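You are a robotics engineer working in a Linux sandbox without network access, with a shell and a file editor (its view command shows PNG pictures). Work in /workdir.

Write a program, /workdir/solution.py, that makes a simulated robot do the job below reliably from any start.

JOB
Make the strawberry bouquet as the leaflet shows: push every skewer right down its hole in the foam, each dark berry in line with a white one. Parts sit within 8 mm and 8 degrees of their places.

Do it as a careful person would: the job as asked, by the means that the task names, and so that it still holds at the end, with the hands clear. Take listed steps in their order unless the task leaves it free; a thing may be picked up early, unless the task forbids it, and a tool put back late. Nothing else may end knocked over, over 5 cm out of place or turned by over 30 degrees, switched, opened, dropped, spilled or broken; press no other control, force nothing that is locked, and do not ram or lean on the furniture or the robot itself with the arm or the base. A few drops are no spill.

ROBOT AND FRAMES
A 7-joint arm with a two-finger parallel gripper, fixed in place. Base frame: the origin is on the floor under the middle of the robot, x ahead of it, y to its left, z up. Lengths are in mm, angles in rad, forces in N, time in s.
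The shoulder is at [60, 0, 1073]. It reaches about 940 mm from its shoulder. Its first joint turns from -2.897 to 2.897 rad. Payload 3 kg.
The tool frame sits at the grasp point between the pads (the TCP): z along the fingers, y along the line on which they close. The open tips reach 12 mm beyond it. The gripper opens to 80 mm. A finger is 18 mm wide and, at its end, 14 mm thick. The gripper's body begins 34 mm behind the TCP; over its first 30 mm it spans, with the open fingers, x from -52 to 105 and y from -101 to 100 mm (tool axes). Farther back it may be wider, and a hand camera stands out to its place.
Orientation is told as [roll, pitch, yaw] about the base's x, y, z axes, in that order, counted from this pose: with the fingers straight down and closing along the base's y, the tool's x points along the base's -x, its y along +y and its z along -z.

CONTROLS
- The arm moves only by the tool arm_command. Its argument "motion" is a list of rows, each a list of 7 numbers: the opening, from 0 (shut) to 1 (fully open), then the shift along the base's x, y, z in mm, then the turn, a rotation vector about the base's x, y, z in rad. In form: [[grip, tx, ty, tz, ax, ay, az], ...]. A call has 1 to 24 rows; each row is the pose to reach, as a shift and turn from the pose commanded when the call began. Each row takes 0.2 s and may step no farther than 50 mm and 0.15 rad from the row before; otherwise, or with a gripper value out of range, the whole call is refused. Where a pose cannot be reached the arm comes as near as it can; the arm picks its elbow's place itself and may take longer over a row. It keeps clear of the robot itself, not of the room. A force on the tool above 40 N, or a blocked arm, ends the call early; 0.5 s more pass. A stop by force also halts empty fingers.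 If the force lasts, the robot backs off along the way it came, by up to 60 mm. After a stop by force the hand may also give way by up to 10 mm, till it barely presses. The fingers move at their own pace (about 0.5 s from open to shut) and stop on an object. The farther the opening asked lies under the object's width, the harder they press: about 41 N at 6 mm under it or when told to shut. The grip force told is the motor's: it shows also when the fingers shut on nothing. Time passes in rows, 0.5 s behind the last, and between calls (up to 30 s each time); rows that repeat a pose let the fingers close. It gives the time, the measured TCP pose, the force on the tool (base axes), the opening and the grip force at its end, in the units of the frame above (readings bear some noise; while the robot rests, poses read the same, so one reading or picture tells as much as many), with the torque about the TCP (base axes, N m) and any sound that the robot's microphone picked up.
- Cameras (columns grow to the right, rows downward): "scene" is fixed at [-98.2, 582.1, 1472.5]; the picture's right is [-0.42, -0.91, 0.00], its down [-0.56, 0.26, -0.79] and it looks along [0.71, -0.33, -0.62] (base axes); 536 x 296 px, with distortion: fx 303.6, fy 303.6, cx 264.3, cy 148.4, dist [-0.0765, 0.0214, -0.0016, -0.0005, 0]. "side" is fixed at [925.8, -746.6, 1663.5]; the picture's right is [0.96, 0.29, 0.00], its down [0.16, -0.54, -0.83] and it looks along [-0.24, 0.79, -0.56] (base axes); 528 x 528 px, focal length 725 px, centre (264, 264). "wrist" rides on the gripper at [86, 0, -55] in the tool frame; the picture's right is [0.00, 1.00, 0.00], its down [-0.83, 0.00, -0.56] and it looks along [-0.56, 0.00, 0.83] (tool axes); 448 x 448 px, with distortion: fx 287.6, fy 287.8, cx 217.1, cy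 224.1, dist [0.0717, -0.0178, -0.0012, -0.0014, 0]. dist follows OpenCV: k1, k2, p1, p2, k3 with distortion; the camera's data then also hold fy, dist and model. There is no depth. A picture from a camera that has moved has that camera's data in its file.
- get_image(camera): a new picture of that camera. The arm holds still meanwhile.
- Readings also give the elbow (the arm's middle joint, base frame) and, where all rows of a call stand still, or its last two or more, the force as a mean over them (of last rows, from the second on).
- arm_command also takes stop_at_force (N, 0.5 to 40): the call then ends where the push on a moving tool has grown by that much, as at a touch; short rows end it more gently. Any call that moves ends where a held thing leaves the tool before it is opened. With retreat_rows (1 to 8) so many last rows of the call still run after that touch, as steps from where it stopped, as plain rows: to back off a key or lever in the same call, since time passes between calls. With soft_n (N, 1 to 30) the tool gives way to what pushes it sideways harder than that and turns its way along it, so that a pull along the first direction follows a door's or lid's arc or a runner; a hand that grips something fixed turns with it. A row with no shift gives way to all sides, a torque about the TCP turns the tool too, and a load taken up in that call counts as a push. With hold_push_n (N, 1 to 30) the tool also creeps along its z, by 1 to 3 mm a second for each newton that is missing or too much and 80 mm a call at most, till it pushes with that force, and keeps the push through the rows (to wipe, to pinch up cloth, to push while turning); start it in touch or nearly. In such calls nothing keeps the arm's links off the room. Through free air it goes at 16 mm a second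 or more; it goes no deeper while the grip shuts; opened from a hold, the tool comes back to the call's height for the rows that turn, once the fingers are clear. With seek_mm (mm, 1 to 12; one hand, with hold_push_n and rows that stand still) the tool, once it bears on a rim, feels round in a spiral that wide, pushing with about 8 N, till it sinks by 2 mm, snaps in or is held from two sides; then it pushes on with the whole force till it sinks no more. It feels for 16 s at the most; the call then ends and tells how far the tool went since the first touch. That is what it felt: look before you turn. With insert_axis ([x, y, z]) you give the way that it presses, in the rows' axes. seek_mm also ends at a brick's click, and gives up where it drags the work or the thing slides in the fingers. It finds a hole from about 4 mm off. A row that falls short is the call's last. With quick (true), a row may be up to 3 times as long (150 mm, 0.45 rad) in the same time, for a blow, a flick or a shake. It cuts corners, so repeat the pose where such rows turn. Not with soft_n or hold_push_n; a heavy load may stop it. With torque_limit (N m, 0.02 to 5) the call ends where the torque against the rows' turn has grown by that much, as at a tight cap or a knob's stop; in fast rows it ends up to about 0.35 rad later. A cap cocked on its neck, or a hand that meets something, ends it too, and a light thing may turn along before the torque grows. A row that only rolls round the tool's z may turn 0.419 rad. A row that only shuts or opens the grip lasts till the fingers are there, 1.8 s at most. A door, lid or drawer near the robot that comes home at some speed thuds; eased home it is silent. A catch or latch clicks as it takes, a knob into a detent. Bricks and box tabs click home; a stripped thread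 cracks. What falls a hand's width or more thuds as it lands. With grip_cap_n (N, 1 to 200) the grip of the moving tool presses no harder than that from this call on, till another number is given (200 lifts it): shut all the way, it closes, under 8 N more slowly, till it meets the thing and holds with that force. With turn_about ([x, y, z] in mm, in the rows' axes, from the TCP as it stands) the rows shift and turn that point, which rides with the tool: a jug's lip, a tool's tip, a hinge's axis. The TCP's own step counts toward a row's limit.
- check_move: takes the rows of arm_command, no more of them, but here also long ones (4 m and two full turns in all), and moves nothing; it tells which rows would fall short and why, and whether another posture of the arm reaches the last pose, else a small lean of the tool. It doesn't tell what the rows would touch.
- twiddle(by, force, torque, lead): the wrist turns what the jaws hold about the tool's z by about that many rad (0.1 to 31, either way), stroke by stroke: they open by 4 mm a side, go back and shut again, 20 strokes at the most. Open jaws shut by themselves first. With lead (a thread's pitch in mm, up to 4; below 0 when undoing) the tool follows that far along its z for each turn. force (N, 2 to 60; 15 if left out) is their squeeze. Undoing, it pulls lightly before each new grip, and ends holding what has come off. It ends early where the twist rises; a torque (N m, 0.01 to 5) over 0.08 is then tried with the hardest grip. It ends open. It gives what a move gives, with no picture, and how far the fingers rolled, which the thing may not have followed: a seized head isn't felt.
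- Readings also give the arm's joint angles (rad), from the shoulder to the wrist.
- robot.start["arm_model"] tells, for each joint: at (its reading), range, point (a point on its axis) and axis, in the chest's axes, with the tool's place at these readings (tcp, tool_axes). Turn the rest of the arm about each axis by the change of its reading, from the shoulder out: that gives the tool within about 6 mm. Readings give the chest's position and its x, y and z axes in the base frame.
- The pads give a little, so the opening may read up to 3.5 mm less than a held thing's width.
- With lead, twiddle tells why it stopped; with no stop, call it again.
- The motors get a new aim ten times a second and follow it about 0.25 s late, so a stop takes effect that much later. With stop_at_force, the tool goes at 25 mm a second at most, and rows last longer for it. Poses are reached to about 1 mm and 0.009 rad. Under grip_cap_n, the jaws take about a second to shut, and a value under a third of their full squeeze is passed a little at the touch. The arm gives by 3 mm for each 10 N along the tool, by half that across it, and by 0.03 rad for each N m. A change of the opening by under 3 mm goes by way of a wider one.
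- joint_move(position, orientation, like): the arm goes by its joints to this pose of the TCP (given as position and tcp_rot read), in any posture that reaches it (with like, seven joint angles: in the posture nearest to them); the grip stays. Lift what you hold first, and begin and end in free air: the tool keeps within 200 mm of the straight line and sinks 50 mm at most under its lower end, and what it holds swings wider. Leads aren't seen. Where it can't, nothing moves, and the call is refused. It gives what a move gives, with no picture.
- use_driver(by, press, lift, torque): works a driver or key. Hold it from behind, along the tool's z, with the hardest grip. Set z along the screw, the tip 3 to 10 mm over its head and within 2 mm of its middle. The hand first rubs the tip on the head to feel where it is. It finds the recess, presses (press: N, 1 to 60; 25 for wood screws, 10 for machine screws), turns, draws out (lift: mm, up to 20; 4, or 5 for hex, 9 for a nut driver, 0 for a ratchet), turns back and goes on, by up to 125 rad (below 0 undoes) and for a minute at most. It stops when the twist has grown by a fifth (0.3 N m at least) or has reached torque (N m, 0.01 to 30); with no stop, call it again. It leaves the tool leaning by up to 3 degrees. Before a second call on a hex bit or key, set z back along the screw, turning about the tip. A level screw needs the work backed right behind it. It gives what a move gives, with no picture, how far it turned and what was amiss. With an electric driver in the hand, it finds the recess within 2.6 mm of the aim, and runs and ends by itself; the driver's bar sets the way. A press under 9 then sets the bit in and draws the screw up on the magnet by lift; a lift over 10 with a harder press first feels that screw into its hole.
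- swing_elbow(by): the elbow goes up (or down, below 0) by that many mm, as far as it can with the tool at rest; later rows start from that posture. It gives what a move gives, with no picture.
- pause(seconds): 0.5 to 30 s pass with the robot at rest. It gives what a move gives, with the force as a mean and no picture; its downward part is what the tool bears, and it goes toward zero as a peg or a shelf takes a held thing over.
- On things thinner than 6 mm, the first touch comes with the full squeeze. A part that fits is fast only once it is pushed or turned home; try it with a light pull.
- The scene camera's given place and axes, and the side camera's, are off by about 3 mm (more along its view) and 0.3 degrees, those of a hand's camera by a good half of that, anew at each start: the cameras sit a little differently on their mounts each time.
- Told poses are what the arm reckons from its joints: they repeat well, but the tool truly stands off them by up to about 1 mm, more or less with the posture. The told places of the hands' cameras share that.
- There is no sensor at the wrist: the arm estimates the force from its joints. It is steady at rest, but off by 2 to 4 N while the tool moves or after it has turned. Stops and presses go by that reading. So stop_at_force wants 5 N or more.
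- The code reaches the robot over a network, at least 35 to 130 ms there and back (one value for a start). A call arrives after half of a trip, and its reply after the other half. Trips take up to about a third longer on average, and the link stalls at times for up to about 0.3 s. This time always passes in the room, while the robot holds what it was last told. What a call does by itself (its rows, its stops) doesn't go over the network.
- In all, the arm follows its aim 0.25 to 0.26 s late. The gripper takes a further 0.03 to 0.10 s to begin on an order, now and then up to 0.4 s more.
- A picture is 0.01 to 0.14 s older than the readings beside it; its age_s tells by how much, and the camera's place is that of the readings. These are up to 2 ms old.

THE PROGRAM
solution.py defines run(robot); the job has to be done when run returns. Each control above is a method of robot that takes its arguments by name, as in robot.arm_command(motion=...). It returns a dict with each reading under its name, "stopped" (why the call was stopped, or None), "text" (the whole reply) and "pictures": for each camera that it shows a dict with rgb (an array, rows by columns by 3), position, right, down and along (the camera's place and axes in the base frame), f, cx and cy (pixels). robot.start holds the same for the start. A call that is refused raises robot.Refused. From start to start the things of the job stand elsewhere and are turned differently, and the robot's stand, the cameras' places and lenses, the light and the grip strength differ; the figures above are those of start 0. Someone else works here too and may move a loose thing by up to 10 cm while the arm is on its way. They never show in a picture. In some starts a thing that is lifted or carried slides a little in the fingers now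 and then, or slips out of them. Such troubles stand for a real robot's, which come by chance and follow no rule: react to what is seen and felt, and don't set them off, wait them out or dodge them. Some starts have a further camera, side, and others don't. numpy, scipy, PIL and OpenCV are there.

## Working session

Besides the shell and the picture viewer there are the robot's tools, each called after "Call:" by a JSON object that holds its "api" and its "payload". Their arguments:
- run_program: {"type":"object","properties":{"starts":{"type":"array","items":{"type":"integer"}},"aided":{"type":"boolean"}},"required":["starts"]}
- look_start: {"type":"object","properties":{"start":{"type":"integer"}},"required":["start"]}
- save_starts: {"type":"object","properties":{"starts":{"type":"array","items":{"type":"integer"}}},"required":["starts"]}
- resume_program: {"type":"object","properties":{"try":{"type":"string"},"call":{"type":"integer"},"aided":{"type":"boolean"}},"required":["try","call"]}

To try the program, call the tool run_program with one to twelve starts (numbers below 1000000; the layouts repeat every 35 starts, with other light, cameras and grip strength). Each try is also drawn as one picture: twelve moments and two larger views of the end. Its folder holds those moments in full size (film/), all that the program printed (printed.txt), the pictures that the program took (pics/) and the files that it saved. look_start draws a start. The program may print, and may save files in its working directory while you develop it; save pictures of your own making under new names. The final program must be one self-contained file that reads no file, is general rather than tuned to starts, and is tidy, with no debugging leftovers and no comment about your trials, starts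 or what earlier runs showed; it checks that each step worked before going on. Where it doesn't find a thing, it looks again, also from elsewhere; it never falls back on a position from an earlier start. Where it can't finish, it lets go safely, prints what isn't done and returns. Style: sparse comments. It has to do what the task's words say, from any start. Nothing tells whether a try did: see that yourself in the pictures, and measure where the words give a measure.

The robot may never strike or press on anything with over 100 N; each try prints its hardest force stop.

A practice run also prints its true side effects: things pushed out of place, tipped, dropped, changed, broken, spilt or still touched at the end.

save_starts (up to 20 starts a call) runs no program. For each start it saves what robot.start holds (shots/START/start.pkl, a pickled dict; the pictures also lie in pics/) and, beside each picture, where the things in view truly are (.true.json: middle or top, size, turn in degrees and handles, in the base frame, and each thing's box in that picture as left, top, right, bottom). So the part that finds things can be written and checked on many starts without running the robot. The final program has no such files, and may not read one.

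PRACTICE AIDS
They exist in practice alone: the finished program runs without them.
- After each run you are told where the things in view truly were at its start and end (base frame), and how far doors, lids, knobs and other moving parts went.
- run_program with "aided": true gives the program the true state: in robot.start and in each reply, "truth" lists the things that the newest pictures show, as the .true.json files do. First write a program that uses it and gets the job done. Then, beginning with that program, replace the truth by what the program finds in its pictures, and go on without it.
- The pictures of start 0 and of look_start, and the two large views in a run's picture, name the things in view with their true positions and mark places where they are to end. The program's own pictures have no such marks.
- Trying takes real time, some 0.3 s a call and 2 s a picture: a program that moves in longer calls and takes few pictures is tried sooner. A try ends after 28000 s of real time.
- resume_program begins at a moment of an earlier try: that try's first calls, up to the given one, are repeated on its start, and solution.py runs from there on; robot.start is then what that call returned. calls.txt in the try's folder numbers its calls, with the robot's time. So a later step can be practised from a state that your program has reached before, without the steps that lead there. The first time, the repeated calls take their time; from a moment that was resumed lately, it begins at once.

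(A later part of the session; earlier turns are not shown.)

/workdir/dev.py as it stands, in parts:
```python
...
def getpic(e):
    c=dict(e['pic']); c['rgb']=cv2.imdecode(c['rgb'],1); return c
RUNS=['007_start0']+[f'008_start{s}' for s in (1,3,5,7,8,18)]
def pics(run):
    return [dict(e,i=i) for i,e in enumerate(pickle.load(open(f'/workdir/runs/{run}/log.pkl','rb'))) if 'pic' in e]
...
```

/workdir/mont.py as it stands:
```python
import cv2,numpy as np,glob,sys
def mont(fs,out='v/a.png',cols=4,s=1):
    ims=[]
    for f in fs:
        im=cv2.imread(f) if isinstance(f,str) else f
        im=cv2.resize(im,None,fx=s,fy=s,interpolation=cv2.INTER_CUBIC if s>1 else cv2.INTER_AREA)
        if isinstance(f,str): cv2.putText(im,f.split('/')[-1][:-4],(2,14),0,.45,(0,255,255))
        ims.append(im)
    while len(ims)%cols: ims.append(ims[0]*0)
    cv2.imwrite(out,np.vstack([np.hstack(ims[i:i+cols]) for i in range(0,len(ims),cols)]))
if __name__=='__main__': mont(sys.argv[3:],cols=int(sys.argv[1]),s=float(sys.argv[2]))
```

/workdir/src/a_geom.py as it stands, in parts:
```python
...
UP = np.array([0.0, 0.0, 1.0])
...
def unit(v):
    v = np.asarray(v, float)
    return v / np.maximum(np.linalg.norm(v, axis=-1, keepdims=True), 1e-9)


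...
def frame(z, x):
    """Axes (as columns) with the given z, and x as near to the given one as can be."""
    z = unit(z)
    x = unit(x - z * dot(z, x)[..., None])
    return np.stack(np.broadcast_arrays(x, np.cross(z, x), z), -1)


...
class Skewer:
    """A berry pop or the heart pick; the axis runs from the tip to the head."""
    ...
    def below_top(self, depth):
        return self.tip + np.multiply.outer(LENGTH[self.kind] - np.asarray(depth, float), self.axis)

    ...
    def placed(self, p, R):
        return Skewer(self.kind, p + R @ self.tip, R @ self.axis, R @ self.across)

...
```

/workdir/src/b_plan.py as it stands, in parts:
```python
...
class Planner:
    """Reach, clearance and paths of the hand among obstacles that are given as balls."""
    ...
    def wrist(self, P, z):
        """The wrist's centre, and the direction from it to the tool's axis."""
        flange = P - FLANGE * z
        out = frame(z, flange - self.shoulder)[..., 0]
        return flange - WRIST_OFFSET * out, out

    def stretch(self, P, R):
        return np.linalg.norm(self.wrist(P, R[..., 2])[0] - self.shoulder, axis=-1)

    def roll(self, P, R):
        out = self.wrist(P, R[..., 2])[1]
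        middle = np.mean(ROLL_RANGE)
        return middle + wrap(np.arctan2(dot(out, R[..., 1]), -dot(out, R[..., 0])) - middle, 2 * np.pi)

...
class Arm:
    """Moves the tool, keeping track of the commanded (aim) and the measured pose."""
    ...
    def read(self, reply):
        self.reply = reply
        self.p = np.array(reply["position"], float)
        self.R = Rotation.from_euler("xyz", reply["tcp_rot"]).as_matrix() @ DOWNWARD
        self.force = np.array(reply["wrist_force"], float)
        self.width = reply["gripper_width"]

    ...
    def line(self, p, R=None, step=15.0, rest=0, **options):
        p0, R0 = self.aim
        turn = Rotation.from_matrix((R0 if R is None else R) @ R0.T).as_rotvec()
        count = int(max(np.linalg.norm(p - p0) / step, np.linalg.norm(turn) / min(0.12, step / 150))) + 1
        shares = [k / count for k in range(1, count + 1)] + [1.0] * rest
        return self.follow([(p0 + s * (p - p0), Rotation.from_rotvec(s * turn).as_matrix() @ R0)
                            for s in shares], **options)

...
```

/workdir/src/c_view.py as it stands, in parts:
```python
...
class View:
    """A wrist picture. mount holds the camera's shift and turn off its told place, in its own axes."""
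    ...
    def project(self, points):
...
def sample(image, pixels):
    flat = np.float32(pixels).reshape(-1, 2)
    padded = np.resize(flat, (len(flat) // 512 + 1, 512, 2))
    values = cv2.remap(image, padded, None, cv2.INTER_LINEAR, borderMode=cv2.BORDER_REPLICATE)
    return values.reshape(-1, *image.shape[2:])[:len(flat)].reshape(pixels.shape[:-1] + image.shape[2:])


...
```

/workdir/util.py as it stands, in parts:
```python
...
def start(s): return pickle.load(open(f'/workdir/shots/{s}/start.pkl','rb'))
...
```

View /workdir/v/a.png

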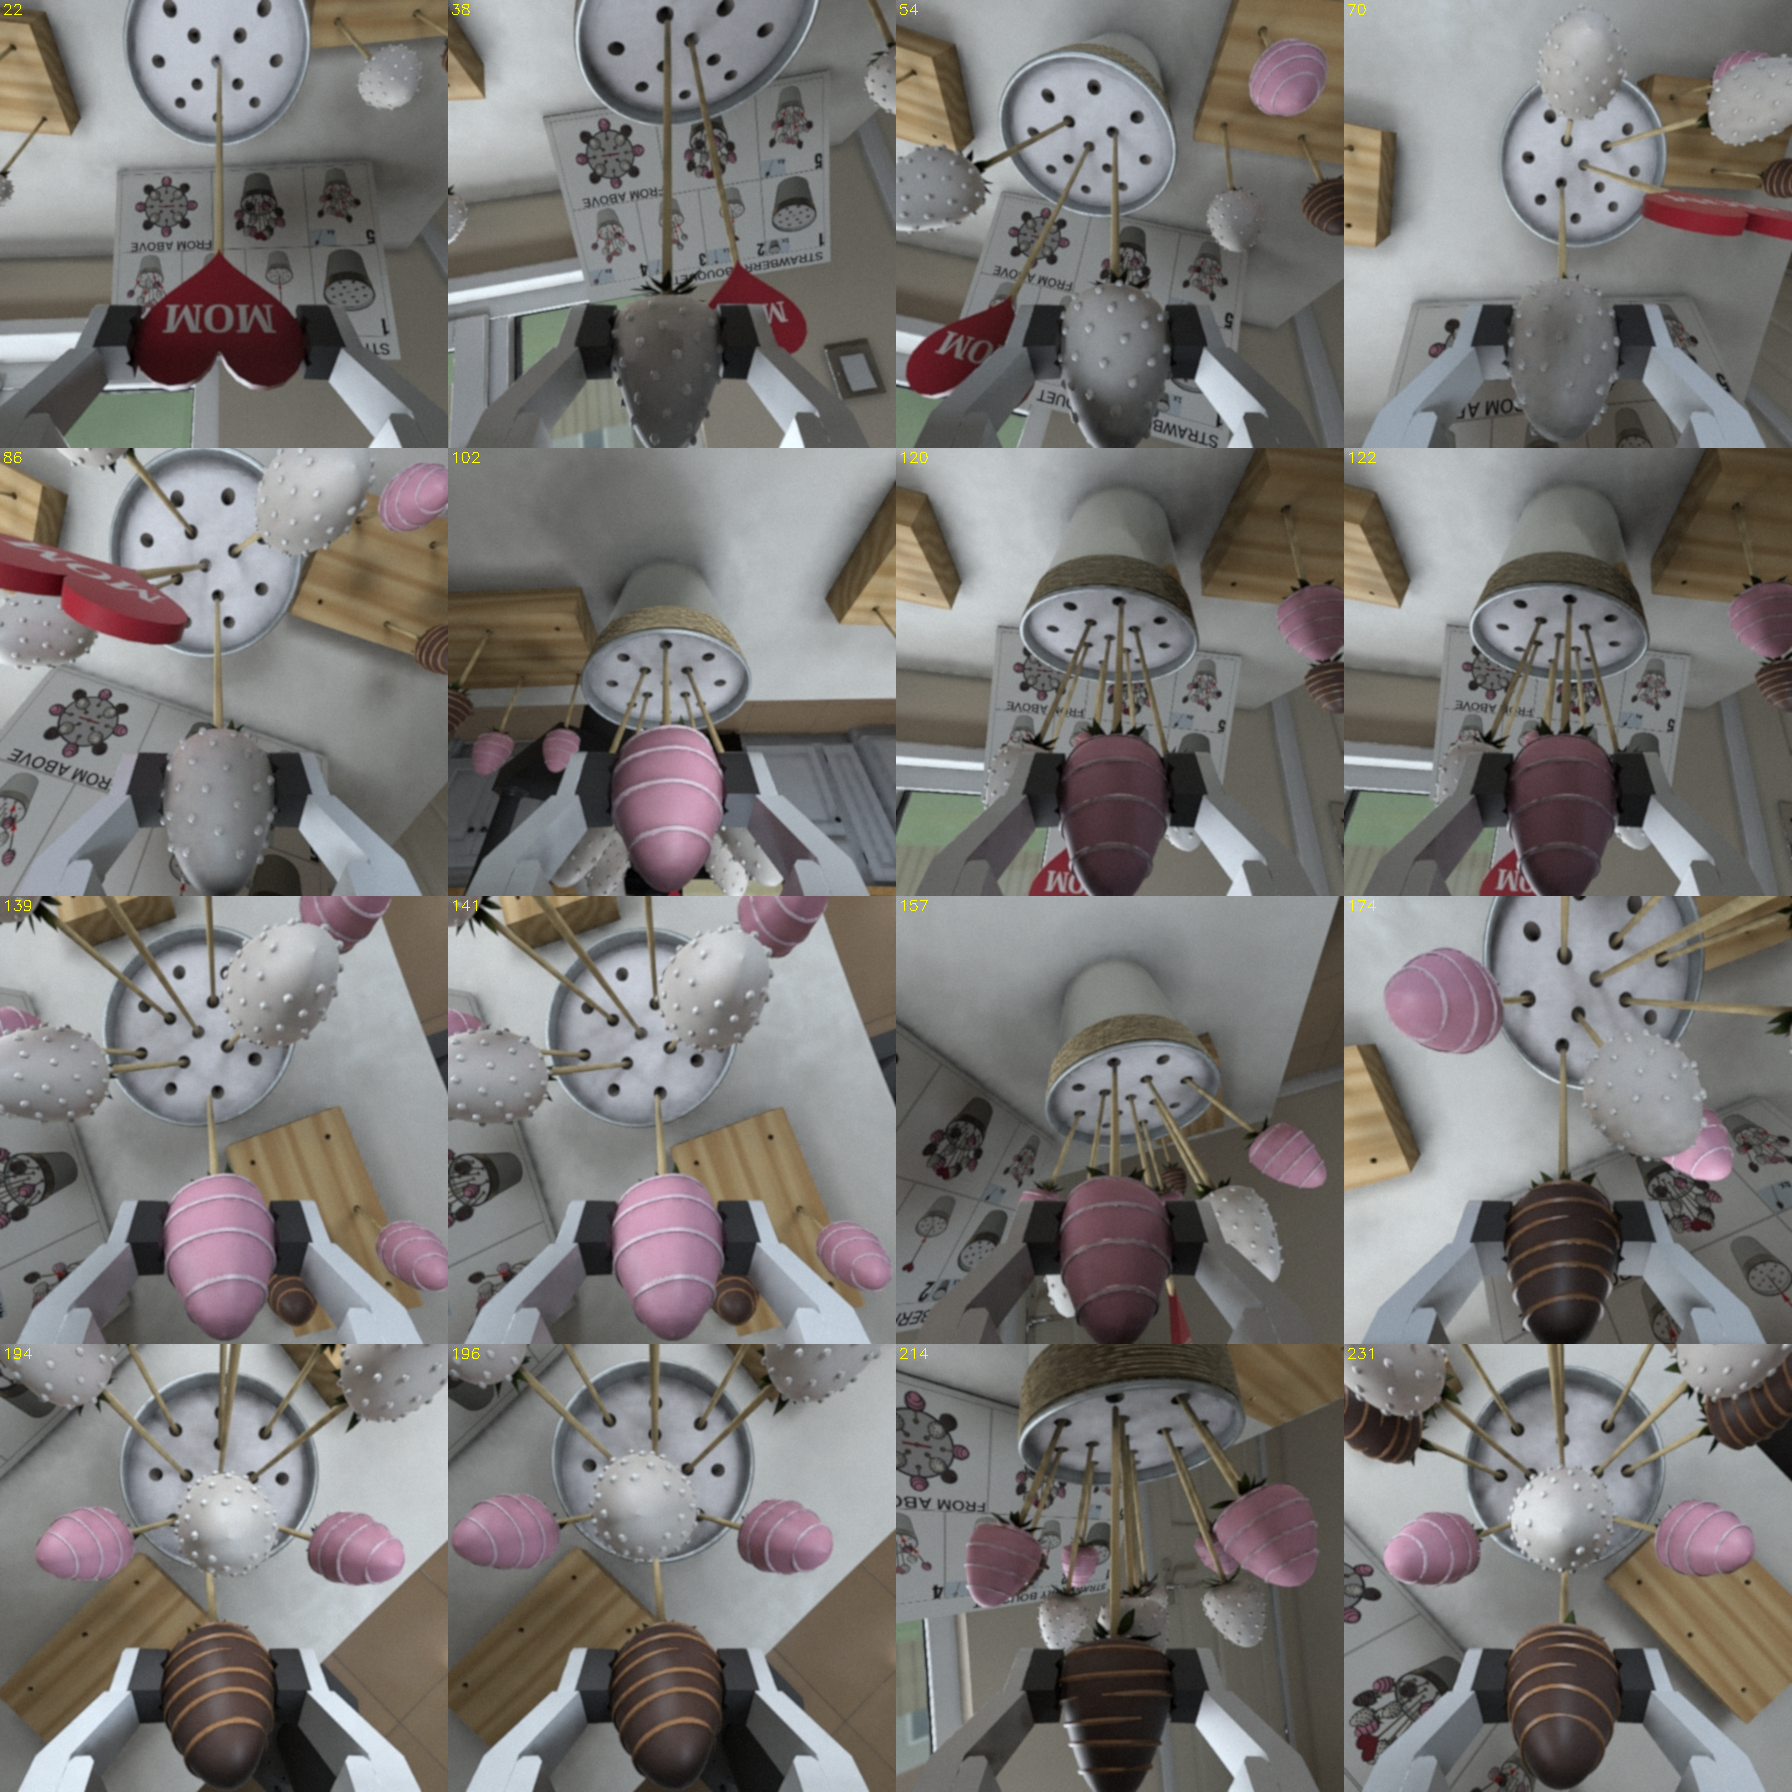

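```bash
cd /workdir && cat > sv.py <<'E'
from dev import *
ims=[]
M=pickle.load(open('mounts.pkl','rb'))
def g(a,lo,hi): return cv2.applyColorMap(np.uint8(np.clip((a-lo)/(hi-lo),0,1)*255),cv2.COLORMAP_TURBO)
r=int(sys.argv[1])
for tag in ('look','pre'):
  row=[];row2=[]
  for e in [e for e in pics(RUNS[r]) if e['tag']==tag][:12]:
    v=View(getpic(e),M[RUNS[r]][0])
    sk=Skewer(**e['held']).placed(e['p'],e['R']); u=v.project(sk.tip)
    for im,rw in ((getpic(e)['rgb'][:,:,::-1].copy(),row),(g(v.yellow,-.2,.7),row2)):
        c=cv2.resize(cv2.getRectSubPix(im,(25,55),(u[0],u[1]+12)),None,fx=5,fy=5,interpolation=cv2.INTER_NEAREST)
        for d in (0,5,10,15,20):
            w=(v.project(sk.tip+sk.axis*d)-u+[12.5,15.5])*5; cv2.line(c,(0,int(w[1])),(15,int(w[1])),(0,0,255))
        cv2.circle(c,(62,77),2,(0,0,255),-1)
        rw.append(c)
  ims+=row+row2
mont(ims,cols=12,s=1)
E
python3 sv.py 4
```

```text
(no output)
```

View /workdir/v/a.png

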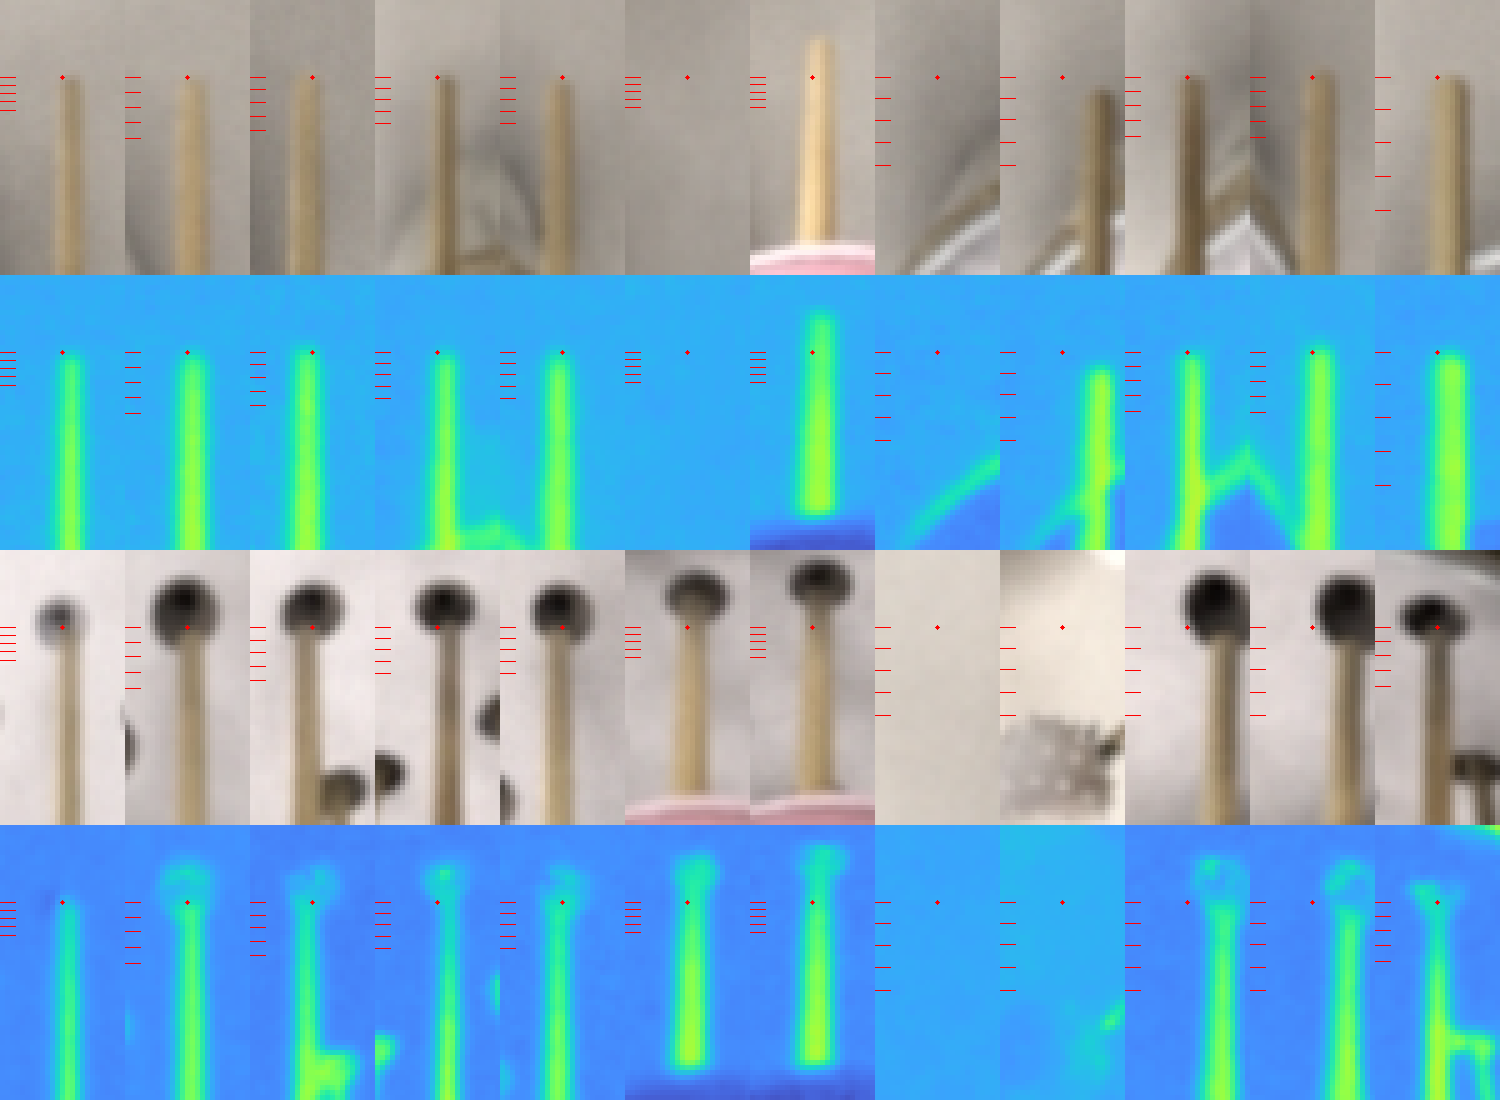

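```bash
cd /workdir && cat > sv.py <<'E'
from dev import *
S=pickle.load(open('shots/0/start.pkl','rb'))
for j in S['arm_model']['joints'] if 'joints' in S['arm_model'] else S['arm_model'].items(): print(j)
print([k for k in S['arm_model']], [k for k in S])
pl=Planner(np.array([60,0,1073.]))
for run in sys.argv[1:]:
    L=pickle.load(open(f'runs/{run}/log.pkl','rb'))
    for a,b in zip(L,L[1:]):
        if 'move' in a and 'pic' in b and b['tag'] in('pregrasp','look','pre'):
            m=a['move']; P,R=b['p'],b['R']; w=pl.wrist(P,R[:,2])[0]; d=unit(w-pl.shoulder); F=frame(d,UP); e=(np.array(m['elbow'])-pl.shoulder)@F
            print(b['tag'][:4],np.array(m['joint angles']),'swivel %.0f roll %.2f stretch %.0f'%(np.degrees(np.arctan2(e[1],e[0])),pl.roll(P,R),pl.stretch(P,R)))
E
python3 sv.py 008_start18 008_start5 | cut -c1-200
```

```text
('at', [0.1302, -0.62919, 0.03194, 2.47174, 0.01955, 1.29975, 0.15097])
('range', [[-2.86234, 2.86234], [-1.72788, 1.72788], [-2.86234, 2.86234], [0.10472, 3.03687], [-2.86234, 2.86234], [-0.57596, 3.12414], [-3.64774, 2.07694]])
('point', [[60.0, 0.0, 0.0], [60.0, 0.0, 0.0], [-124.4, -24.1, 255.5], [-58.6, -12.9, 304.0], [328.7, 47.6, 280.3], [328.7, 47.6, 280.3], [415.6, 60.9, 173.2]])
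('axis', [[0.0, 0.0, 1.0], [-0.1299, 0.9915, 0.0], [-0.5835, -0.0764, 0.8085], [-0.1555, 0.9877, -0.0188], [0.9523, 0.1448, -0.2687], [-0.1503, 0.9886, 0.0], [-0.001, -0.0001, -1.0]])
('slides', [False, False, False, False, False, False, False])
('tcp', [415.5, 60.8, 73.2])
('tool_axes', [[-1.0, 0.0001, 0.001], [0.0001, 1.0, -0.0001], [-0.001, -0.0001, -1.0]])
['at', 'range', 'point', 'axis', 'slides', 'tcp', 'tool_axes'] ['stopped', 'text', 't', 'position', 'tcp_rot', 'wrist_force', 'moment', 'gripper_width', 'finger_force', 'joint angles', 'elbow', 'chest
preg [ 0.17  0.79 -0.11  1.06  0.14  1.12 -0.33] swivel -6 roll -0.27 stretch 688
look [ 0.4   0.06  0.07  1.88 -0.01  1.21 -0.36] swivel 0 roll -0.37 stretch 550
pre [ 0.45  0.34  0.02  1.59  0.07  1.05 -0.41] swivel 0 roll -0.37 stretch 609
preg [ 0.15  0.94 -0.12  1.01  0.17  0.85 -0.2 ] swivel -7 roll -0.13 stretch 693
look [ 0.42  0.14  0.09  1.74 -0.01  1.26 -0.56] swivel 1 roll -0.57 stretch 579
pre [ 0.23  0.24  0.1   1.96  0.65  0.64 -0.97] swivel -1 roll -0.55 stretch 520
preg [ 0.32  0.95 -0.13  0.93  0.2   1.12 -0.56] swivel -8 roll -0.49 stretch 700
look [ 0.57  0.05 -0.1   1.88  0.01  1.21 -0.38] swivel -0 roll -0.38 stretch 549
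pre [ 0.44  0.84 -0.09  0.88  0.23  1.5  -0.45] swivel -7 roll -0.37 stretch 704
preg [ 0.83  0.32  0.18  1.95 -0.02  0.8  -0.57] swivel 3 roll -0.58 stretch 533
look [ 0.52  0.01 -0.07  1.94  0.    1.18 -0.48] swivel -0 roll -0.48 stretch 534
pre [ 0.56  0.14 -0.03  2.07 -0.11  0.63 -0.39] swivel 0 roll -0.47 stretch 502
preg [ 0.73  0.57  0.1   1.53 -0.06  1.04 -0.56] swivel 4 roll -0.60 stretch 620
look [ 0.46 -0.02 -0.02  2.   -0.    1.16 -0.64] swivel -0 roll -0.64 stretch 521
pre [ 0.63  0.72 -0.02  1.08 -0.2   1.48 -0.55] swivel 1 roll -0.64 stretch 685
preg [ 1.1   0.16 -0.25  2.44 -0.93  0.05  1.08] swivel 1 roll 0.33 stretch 376
look [ 0.84  0.28 -0.47  1.57  0.13  1.32  0.29] swivel -9 roll 0.37 stretch 613
pre [ 0.77  1.   -0.38  0.8  -0.01  1.32  0.36] swivel -18 roll 0.35 stretch 710
preg [ 0.93  0.32 -0.07  2.03 -0.09  0.82 -1.19] swivel -1 roll -1.25 stretch 514
look [ 0.62  0.04 -0.24  1.95  0.01  1.16 -1.33] swivel -1 roll -1.32 stretch 533
pre [ 0.87  0.43 -0.13  1.74 -0.57  1.04 -0.99] swivel -0 roll -1.33 stretch 574
preg [ 0.18  0.89 -0.2   1.1   0.17  1.18 -1.1 ] swivel -10 roll -1.02 stretch 684
look [ 0.42  0.09 -0.01  1.86 -0.    1.19 -1.73] swivel -0 roll -1.73 stretch 554
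pre [ 0.22  0.99  0.01  0.74  0.35  1.67 -1.84] swivel -4 roll -1.73 stretch 712
preg [ 0.74  0.42  0.01  1.86 -0.01  0.85 -1.02] swivel 0 roll -1.02 stretch 553
look [ 0.55 -0.02 -0.12  1.99 -0.    1.16 -0.68] swivel 0 roll -0.68 stretch 522
pre [ 0.53  0.09 -0.12  2.31  0.54  0.38 -1.07] swivel -2 roll -0.68 stretch 430
preg [ 0.99  0.8   0.01  1.21 -0.29  1.58 -0.52] swivel 3 roll -0.67 stretch 670
look [ 0.55 -0.27 -0.07  2.04 -0.02  1.37 -3.3 ] swivel 1 roll -3.32 stretch 510
preg [ 0.07  0.81  0.01  1.05  0.16  1.07 -0.67] swivel -1 roll -0.60 stretch 689
look [ 0.32 -0.14  0.17  2.09  0.03  1.19 -0.28] swivel -2 roll -0.26 stretch 498
pre [ 0.32  0.06  0.17  2.01  0.08  0.83 -0.31] swivel 0 roll -0.26 stretch 517
preg [ 0.01  0.95  0.1   1.04  0.22  0.69 -0.59] swivel 2 roll -0.50 stretch 690
look [ 0.3  -0.01  0.26  1.93  0.    1.22 -0.53] swivel -0 roll -0.53 stretch 537
pre [ 0.3  -0.01  0.09  2.33  1.12  0.42 -1.29] swivel -2 roll -0.50 stretch 402
preg [ 0.28  0.87 -0.07  1.04  0.11  1.16 -0.65] swivel -4 roll -0.61 stretch 690
look [ 0.49 -0.23 -0.01  2.22 -0.    1.15 -0.33] swivel 0 roll -0.33 stretch 464
pre [ 0.51 -0.06  0.07  2.32 -0.19  0.6  -0.2 ] swivel 0 roll -0.33 stretch 433
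preg [ 0.57  0.33  0.16  1.89 -0.14  1.09 -0.37] swivel 4 roll -0.47 stretch 546
look [ 0.4  -0.34  0.03  2.38  0.01  1.1  -0.48] swivel -1 roll -0.47 stretch 418
pre [ 0.42  0.75  0.03  1.    0.01  1.76 -0.48] swivel 1 roll -0.47 stretch 694
preg [ 0.68  0.26  0.29  2.03 -0.1   0.86 -0.5 ] swivel 5 roll -0.57 stretch 512
look [ 0.39 -0.26  0.07  2.26  0.02  1.14 -0.55] swivel -1 roll -0.53 stretch 451
pre [ 0.58  0.45  0.09  1.52 -0.23  1.33 -0.39] swivel 4 roll -0.53 stretch 621
preg [ 0.68  0.15  0.34  2.27 -0.27  0.84 -0.83] swivel 4 roll -1.03 stretch 448
look [ 0.38  0.31  0.24  1.24 -0.07  1.59 -3.31] swivel 5 roll -3.36 stretch 666
pre [ 0.48  0.94  0.16  0.79 -0.18  1.69 -3.29] swivel 10 roll -3.36 stretch 710
preg [ 0.33  1.02 -0.53  0.96  0.43  1.18  0.44] swivel -29 roll 0.59 stretch 696
look [ 0.9  -0.24 -0.4   2.21 -0.1   1.16 -0.51] swivel 6 roll -0.58 stretch 466
pre [ 1.2  -0.19 -0.75  2.65  0.4   0.12 -0.89] swivel 7 roll -0.59 stretch 331
pre [ 1.2  -0.18 -0.75  2.65  0.4   0.13 -0.89] swivel 7 roll -0.59 stretch 333
preg [ 1.02  0.13 -0.3   2.3  -0.16  0.8  -1.03] swivel -2 roll -1.15 stretch 441
look [ 0.93 -0.27 -0.53  2.27 -0.16  1.11 -1.07] swivel 9 roll -1.20 stretch 448
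pre [ 1.09  0.31 -0.26  1.93 -0.6   1.11 -0.82] swivel -2 roll -1.22 stretch 530
pre [ 1.09  0.29 -0.26  1.95 -0.6   1.11 -0.81] swivel -2 roll -1.22 stretch 525
preg [ 1.02  0.09 -0.19  2.36  0.03  0.69 -0.19] swivel -1 roll -0.17 stretch 423
look [ 0.93 -0.19 -0.49  2.11 -0.09  1.19 -1.59] swivel 6 roll -1.67 stretch 491
pre [ 0.64  0.61 -0.56  1.48  0.67  1.47 -2.06] swivel -21 roll -1.68 stretch 623
preg [ 0.53  0.9  -0.66  1.24  0.65  1.18 -1.57] swivel -33 roll -1.28 stretch 663
look [ 1.38 -0.34 -0.8   2.21 -0.26  1.19  0.11] swivel 16 roll -0.10 stretch 464
pre [ 0.6   1.03 -0.58  0.73  0.63  1.83 -0.3 ] swivel -35 roll -0.10 stretch 712
preg [ 1.42  0.42 -0.61  1.96  0.15  0.98 -0.78] swivel -14 roll -0.67 stretch 531
look [ 1.11  0.05 -0.78  1.78  0.04  1.32 -2.38] swivel -3 roll -2.35 stretch 570
pre [ 1.11 -0.1  -0.5   2.51 -1.15  0.43 -1.55] swivel 4 roll -2.38 stretch 348
pre [ 1.1  -0.12 -0.5   2.54 -1.19  0.42 -1.53] swivel 5 roll -2.38 stretch 337
preg [ 0.48  0.91 -0.49  1.28  0.96  0.73 -1.08] swivel -26 roll -0.63 stretch 653
look [ 1.19 -0.19 -0.53  2.1  -0.1   1.21 -1.35] swivel 6 roll -1.43 stretch 495
pre [ 0.9   0.31 -0.87  2.15  1.36  1.26 -2.17] swivel -15 roll -1.38 stretch 453
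preg [ 0.8   1.06 -1.    1.18  0.76  1.46 -0.62] swivel -51 roll -0.29 stretch 670
look [ 2.35  0.59 -2.11  2.29  0.53  1.24 -1.4 ] swivel -33 roll -0.98 stretch 436
pre [ 1.5   1.35 -1.5   1.16  0.73  1.75 -1.34] swivel -83 roll -0.99 stretch 672
pre [ 1.5   1.35 -1.5   1.15  0.73  1.75 -1.34] swivel -83 roll -0.99 stretch 673
```

```bash
cd /workdir && cat > src/x_t.py <<'E'
def run(robot):
    A=Arm(robot)
    def show(tag,o):
        A.read(o); print(tag,o['t'],o['position'],o['tcp_rot'],o['joint angles'],o['elbow'],o['stopped'],[l for l in o['text'].split('\n') if not l.startswith(('t:','pos','tcp','wrist','mom','grip','fing','joint a','elbow:','chest','mean'))])
    A.line(np.array([560,150,1150.]),step=40); show('go',A.reply)
    show('down',robot.swing_elbow(by=-40))
    show('up',robot.swing_elbow(by=300))
    A.line(A.aim[0]+[0,0,1]); show('row',A.reply)
    show('down',robot.swing_elbow(by=-40))
    q=list(A.reply['joint angles']); q[0]=.29; q[2]=0; q[4]=0
    show('jm',robot.joint_move(position=A.reply['position'],orientation=A.reply['tcp_rot'],like=q))
    A.line(A.aim[0]+[0,0,1]); show('row',A.reply)
    print(robot.check_move(motion=[[1,100,0,0,0,0,0]]))
    print(robot.check_move(motion=[[1,100,0,0,0,0,0],[1,400,0,0,0,0,0]]))
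E
cat src/a_geom.py src/b_plan.py src/x_t.py > solution.py
```

```text
(no output)
```

Call:
{"api": "run_program", "payload": {"starts": [0], "aided": true}}

```text
start 0: the program ran to its end; ended at 11 s after 9 calls; force stops 0; side effects: none; picture: runs/009_start0/film.png
truly, at the start (base frame, mm): weighted tin planter pot middle [601.0, 327.0, 799.0], turned -66.0 degrees; heart pick middle [864.0, 87.0, 857.0], turned -76.0 degrees; pearl berry pop middle [400.0, 554.0, 837.0], turned -61.0 degrees; pearl berry pop middle [473.0, 423.0, 837.0], turned -61.0 degrees; pearl berry pop middle [876.0, 206.0, 837.0], turned -76.0 degrees; pearl berry pop middle [912.0, 61.0, 837.0], turned -76.0 degrees; pink berry pop middle [330.0, 516.0, 819.0], turned -61.0 degrees; dark berry pop middle [816.0, 114.0, 819.0], turned -76.0 degrees; pink berry pop middle [366.0, 450.0, 819.0], turned -61.0 degrees; dark berry pop middle [798.0, 187.0, 819.0], turned -76.0 degrees; pink berry pop middle [403.0, 385.0, 819.0], turned -61.0 degrees; dark berry pop middle [436.0, 489.0, 819.0], turned -61.0 degrees; pink berry pop middle [834.0, 42.0, 819.0], turned -76.0 degrees; dark berry pop middle [894.0, 134.0, 819.0], turned -76.0 degrees
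truly, at the end (base frame, mm): weighted tin planter pot middle [601.0, 327.0, 799.0], turned -66.0 degrees; heart pick middle [864.0, 87.0, 857.0], turned -76.0 degrees; pearl berry pop middle [400.0, 554.0, 837.0], turned -61.0 degrees; pearl berry pop middle [473.0, 423.0, 837.0], turned -61.0 degrees; pearl berry pop middle [876.0, 206.0, 837.0], turned -76.0 degrees; pearl berry pop middle [912.0, 61.0, 837.0], turned -76.0 degrees; pink berry pop middle [330.0, 516.0, 819.0], turned -61.0 degrees; dark berry pop middle [816.0, 114.0, 819.0], turned -76.0 degrees; pink berry pop middle [366.0, 450.0, 819.0], turned -61.0 degrees; dark berry pop middle [798.0, 187.0, 819.0], turned -76.0 degrees; pink berry pop middle [403.0, 385.0, 819.0], turned -61.0 degrees; dark berry pop middle [436.0, 489.0, 819.0], turned -61.0 degrees; pink berry pop middle [834.0, 42.0, 819.0], turned -76.0 degrees; dark berry pop middle [894.0, 134.0, 819.0], turned -76.0 degrees
tre': [894.0, 134.0, 819.0], 'size': [37.0, 37.0, 166.0], 'yaw': -76.0, 'tilt': 1, 'foot_top_z': [736.0, 903.0]}], 'pictures': {}}
{'stopped': None, 'text': 'would fall short: row 2 (row 2: the arm is stretched; short by 168.0 mm and 0.0 rad; no clear posture reaches the last pose from here)', 'would fall short': 'row 2 (row 2: the arm is stretched; short by 168.0 mm and 0.0 rad; no clear posture reaches the last pose from here)', 'truth': [{'name': 'weighted tin planter pot', 'centre': [601.0, 327.0, 799.0], 'size': [151.0, 151.0, 138.0], 'yaw': -66.0, 'tilt': 0, 'foot_top_z': [730.0, 868.0]}, {'name': 'heart pick', 'centre': [864.0, 87.0, 857.0], 'size': [55.0, 5.0, 242.0], 'yaw': -76.0, 'tilt': 1, 'foot_top_z': [736.0, 978.0]}, {'name': 'pearl berry pop', 'centre': [400.0, 554.0, 837.0], 'size': [37.0, 37.0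, 201.0], 'yaw': -61.0, 'tilt': 0, 'foot_top_z': [736.0, 937.0]}, {'name': 'pearl berry pop', 'centre': [473.0, 423.0, 837.0], 'size': [37.0, 37.0, 201.0], 'yaw': -61.0, 'tilt': 0, 'foot_top_z': [736.0, 937.0]}, {'name': 'pearl berry pop', 'centre': [876.0, 206.0, 837.0], 'size': [37.0, 37.0, 201.0], 'yaw': -76.0, 'tilt': 1, 'foot_top_z': [736.0, 938.0]}, {'name': 'pearl berry pop', 'centre': [912.0, 61.0, 837.0], 'size': [37.0, 37.0, 201.0], 'yaw': -76.0, 'tilt': 1, 'foot_top_z': [736.0, 938.0]}, {'name': 'pink berry pop', 'centre': [330.0, 516.0, 819.0], 'size': [37.0, 37.0, 166.0], 'yaw': -61.0, 'tilt': 0, 'foot_top_z': [736.0, 902.0]}, {'name': 'dark berry pop', 'centre': [816.0, 114.0, 819.0], 'size': [37.0, 37.0, 166.0], 'yaw': -76.0, 'tilt': 1, 'foot_top_z': [736.0, 903.0]}, {'name': 'pink berry pop', 'centre': [366.0, 450.0, 819.0], 'size': [37.0, 37.0, 166.0], 'yaw': -61.0, 'tilt': 0, 'foot_top_z': [736.0, 902.0]}, {'name': 'dark berry pop', 'centre': [798.0, 187.0, 819.0], 'size': [37.0, 37.0, 166.0], 'yaw': -76.0, 'tilt': 1, 'foot_top_z': [736.0, 903.0]}, {'name': 'pink berry pop', 'centre': [403.0, 385.0, 819.0], 'size': [37.0, 37.0, 166.0], 'yaw': -61.0, 'tilt': 0, 'foot_top_z': [736.0, 902.0]}, {'name': 'dark berry pop', 'centre': [436.0, 489.0, 819.0], 'size': [37.0, 37.0, 166.0], 'yaw': -61.0, 'tilt': 0, 'foot_top_z': [736.0, 902.0]}, {'name': 'pink berry pop', 'centre': [834.0, 42.0, 819.0], 'size': [37.0, 37.0, 166.0], 'yaw': -76.0, 'tilt': 1, 'foot_top_z': [736.0, 903.0]}, {'name': 'dark berry pop', 'centre': [894.0, 134.0, 819.0], 'size': [37.0, 37.0, 166.0], 'yaw': -76.0, 'tilt': 1, 'foot_top_z': [736.0, 903.0]}], 'pictures': {}}
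```

```bash
cd /workdir && cut -c1-330 runs/009_start0/printed.txt
```

```text
go 1.6 [560.4, 150.8, 1149.7] [-0.002, 0.004, 0.0] [0.159, -0.12, 0.127, 2.002, 0.016, 1.262, 0.281] [100.9, 16.9, 1396.8] None ["joints allow a turn about the tool's z of: [1.745, -3.84]"]
down 4.0 [559.9, 150.0, 1150.0] [0.0, 0.002, 0.0] [-1.196, -0.553, 1.241, 1.976, 0.531, 1.393, -0.113] [79.9, 161.9, 1356.0] None []
up 5.3 [560.2, 149.9, 1150.0] [0.0, 0.002, 0.0] [-0.817, -0.246, 1.018, 2.0, 0.218, 1.281, 0.124] [87.0, 74.0, 1390.0] None ['out of reach, approached as far as the arm can: row 1']
row 6.1 [560.1, 149.8, 1151.2] [0.0, 0.002, 0.0] [-0.817, -0.248, 1.016, 1.998, 0.22, 1.285, 0.122] [87.0, 74.0, 1390.0] None ["joints allow a turn about the tool's z of: [2.443, -3.84]"]
down 7.4 [560.1, 149.8, 1151.0] [0.0, 0.002, 0.0] [-1.197, -0.557, 1.239, 1.974, 0.534, 1.396, -0.115] [79.9, 163.2, 1355.0] None []
jm 9.9 [560.0, 149.5, 1150.7] [0.002, 0.004, 0.0] [-0.15, -0.134, 0.417, 2.004, 0.058, 1.264, 0.246] [97.1, 28.1, 1395.9] None []
row 10.6 [559.9, 149.5, 1151.8] [0.002, 0.002, 0.0] [-0.15, -0.134, 0.417, 2.002, 0.059, 1.267, 0.246] [97.1, 28.1, 1395.9] None ["joints allow a turn about the tool's z of: [1.745, -3.84]"]
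{'stopped': None, 'text': 'every row is in reach', 'every row is in reach': '', 'truth': [{'name': 'weighted tin planter pot', 'centre': [601.0, 327.0, 799.0], 'size': [151.0, 151.0, 138.0], 'yaw': -66.0, 'tilt': 0, 'foot_top_z': [730.0, 868.0]}, {'name': 'heart pick', 'centre': [864.0, 87.0, 857.0], 'size': [55.0, 5.0, 242.0], 
{'stopped': None, 'text': 'would fall short: row 2 (row 2: the arm is stretched; short by 168.0 mm and 0.0 rad; no clear posture reaches the last pose from here)', 'would fall short': 'row 2 (row 2: the arm is stretched; short by 168.0 mm and 0.0 rad; no clear posture reaches the last pose from here)', 'truth': [{'name': 'weight
```

```bash
cd /workdir && cat > sv.py <<'E'
from dev import *
ims=[]
M=pickle.load(open('mounts.pkl','rb'))
for r in (0,2,3,4):
    e=[e for e in pics(RUNS[r]) if e['tag']=='pregrasp'][0]
    v=View(getpic(e),M[RUNS[r]][0]); sk=Skewer(**e['target'])
    n=np.cross(sk.axis,sk.across); n*=np.sign(n@(v.eye-sk.tip))
    d,a=np.mgrid[-5:55:.125,-32:32:.125]
    P=sk.below_top(d)+a[...,None]*sk.across+2.5*n
    im=np.uint8(np.clip(sample(v.rgb,v.project(P)),0,255))[:,:,::-1].copy()
    for k in range(0,55,10): cv2.line(im,(0,(k+5)*8),(512,(k+5)*8),(0,255,0))
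    for k in range(-30,31,10): cv2.line(im,((k+32)*8,0),((k+32)*8,480),(0,255,0))
    ims.append(im)
    red=sample(v.red,v.project(P))>.6
    print([(k,round(float(np.ptp(a[0][red[(k+5)*8]]))/2,1)) for k in range(0,52,3) if red[(k+5)*8].any()])
mont(ims,cols=4,s=.8)
E
python3 sv.py
```

```text
[(0, 16.3), (3, 23.2), (6, 24.7), (9, 25.7), (12, 26.4), (15, 26.5), (18, 26.0), (21, 24.8), (24, 23.4), (27, 21.1), (30, 18.0), (33, 13.2), (36, 9.7), (39, 6.4), (42, 3.6), (45, 1.3)]
[(0, 23.9), (3, 24.9), (6, 25.7), (9, 26.3), (12, 26.4), (15, 25.8), (18, 24.3), (21, 22.5), (24, 19.6), (27, 17.0), (30, 12.6), (33, 9.2), (36, 6.1), (39, 3.1), (42, 0.9)]
[(0, 22.0), (3, 23.8), (6, 25.1), (9, 25.9), (12, 26.5), (15, 26.1), (18, 25.2), (21, 23.5), (24, 21.3), (27, 18.8), (30, 15.1), (33, 11.1), (36, 7.8), (39, 4.6), (42, 1.9), (45, 0.4)]
[(0, 22.9), (3, 24.2), (6, 25.0), (9, 25.8), (12, 26.5), (15, 26.3), (18, 25.4), (21, 23.8), (24, 21.9), (27, 19.2), (30, 15.0), (33, 10.6), (36, 7.2), (39, 4.1), (42, 1.6), (45, 0.0)]
```

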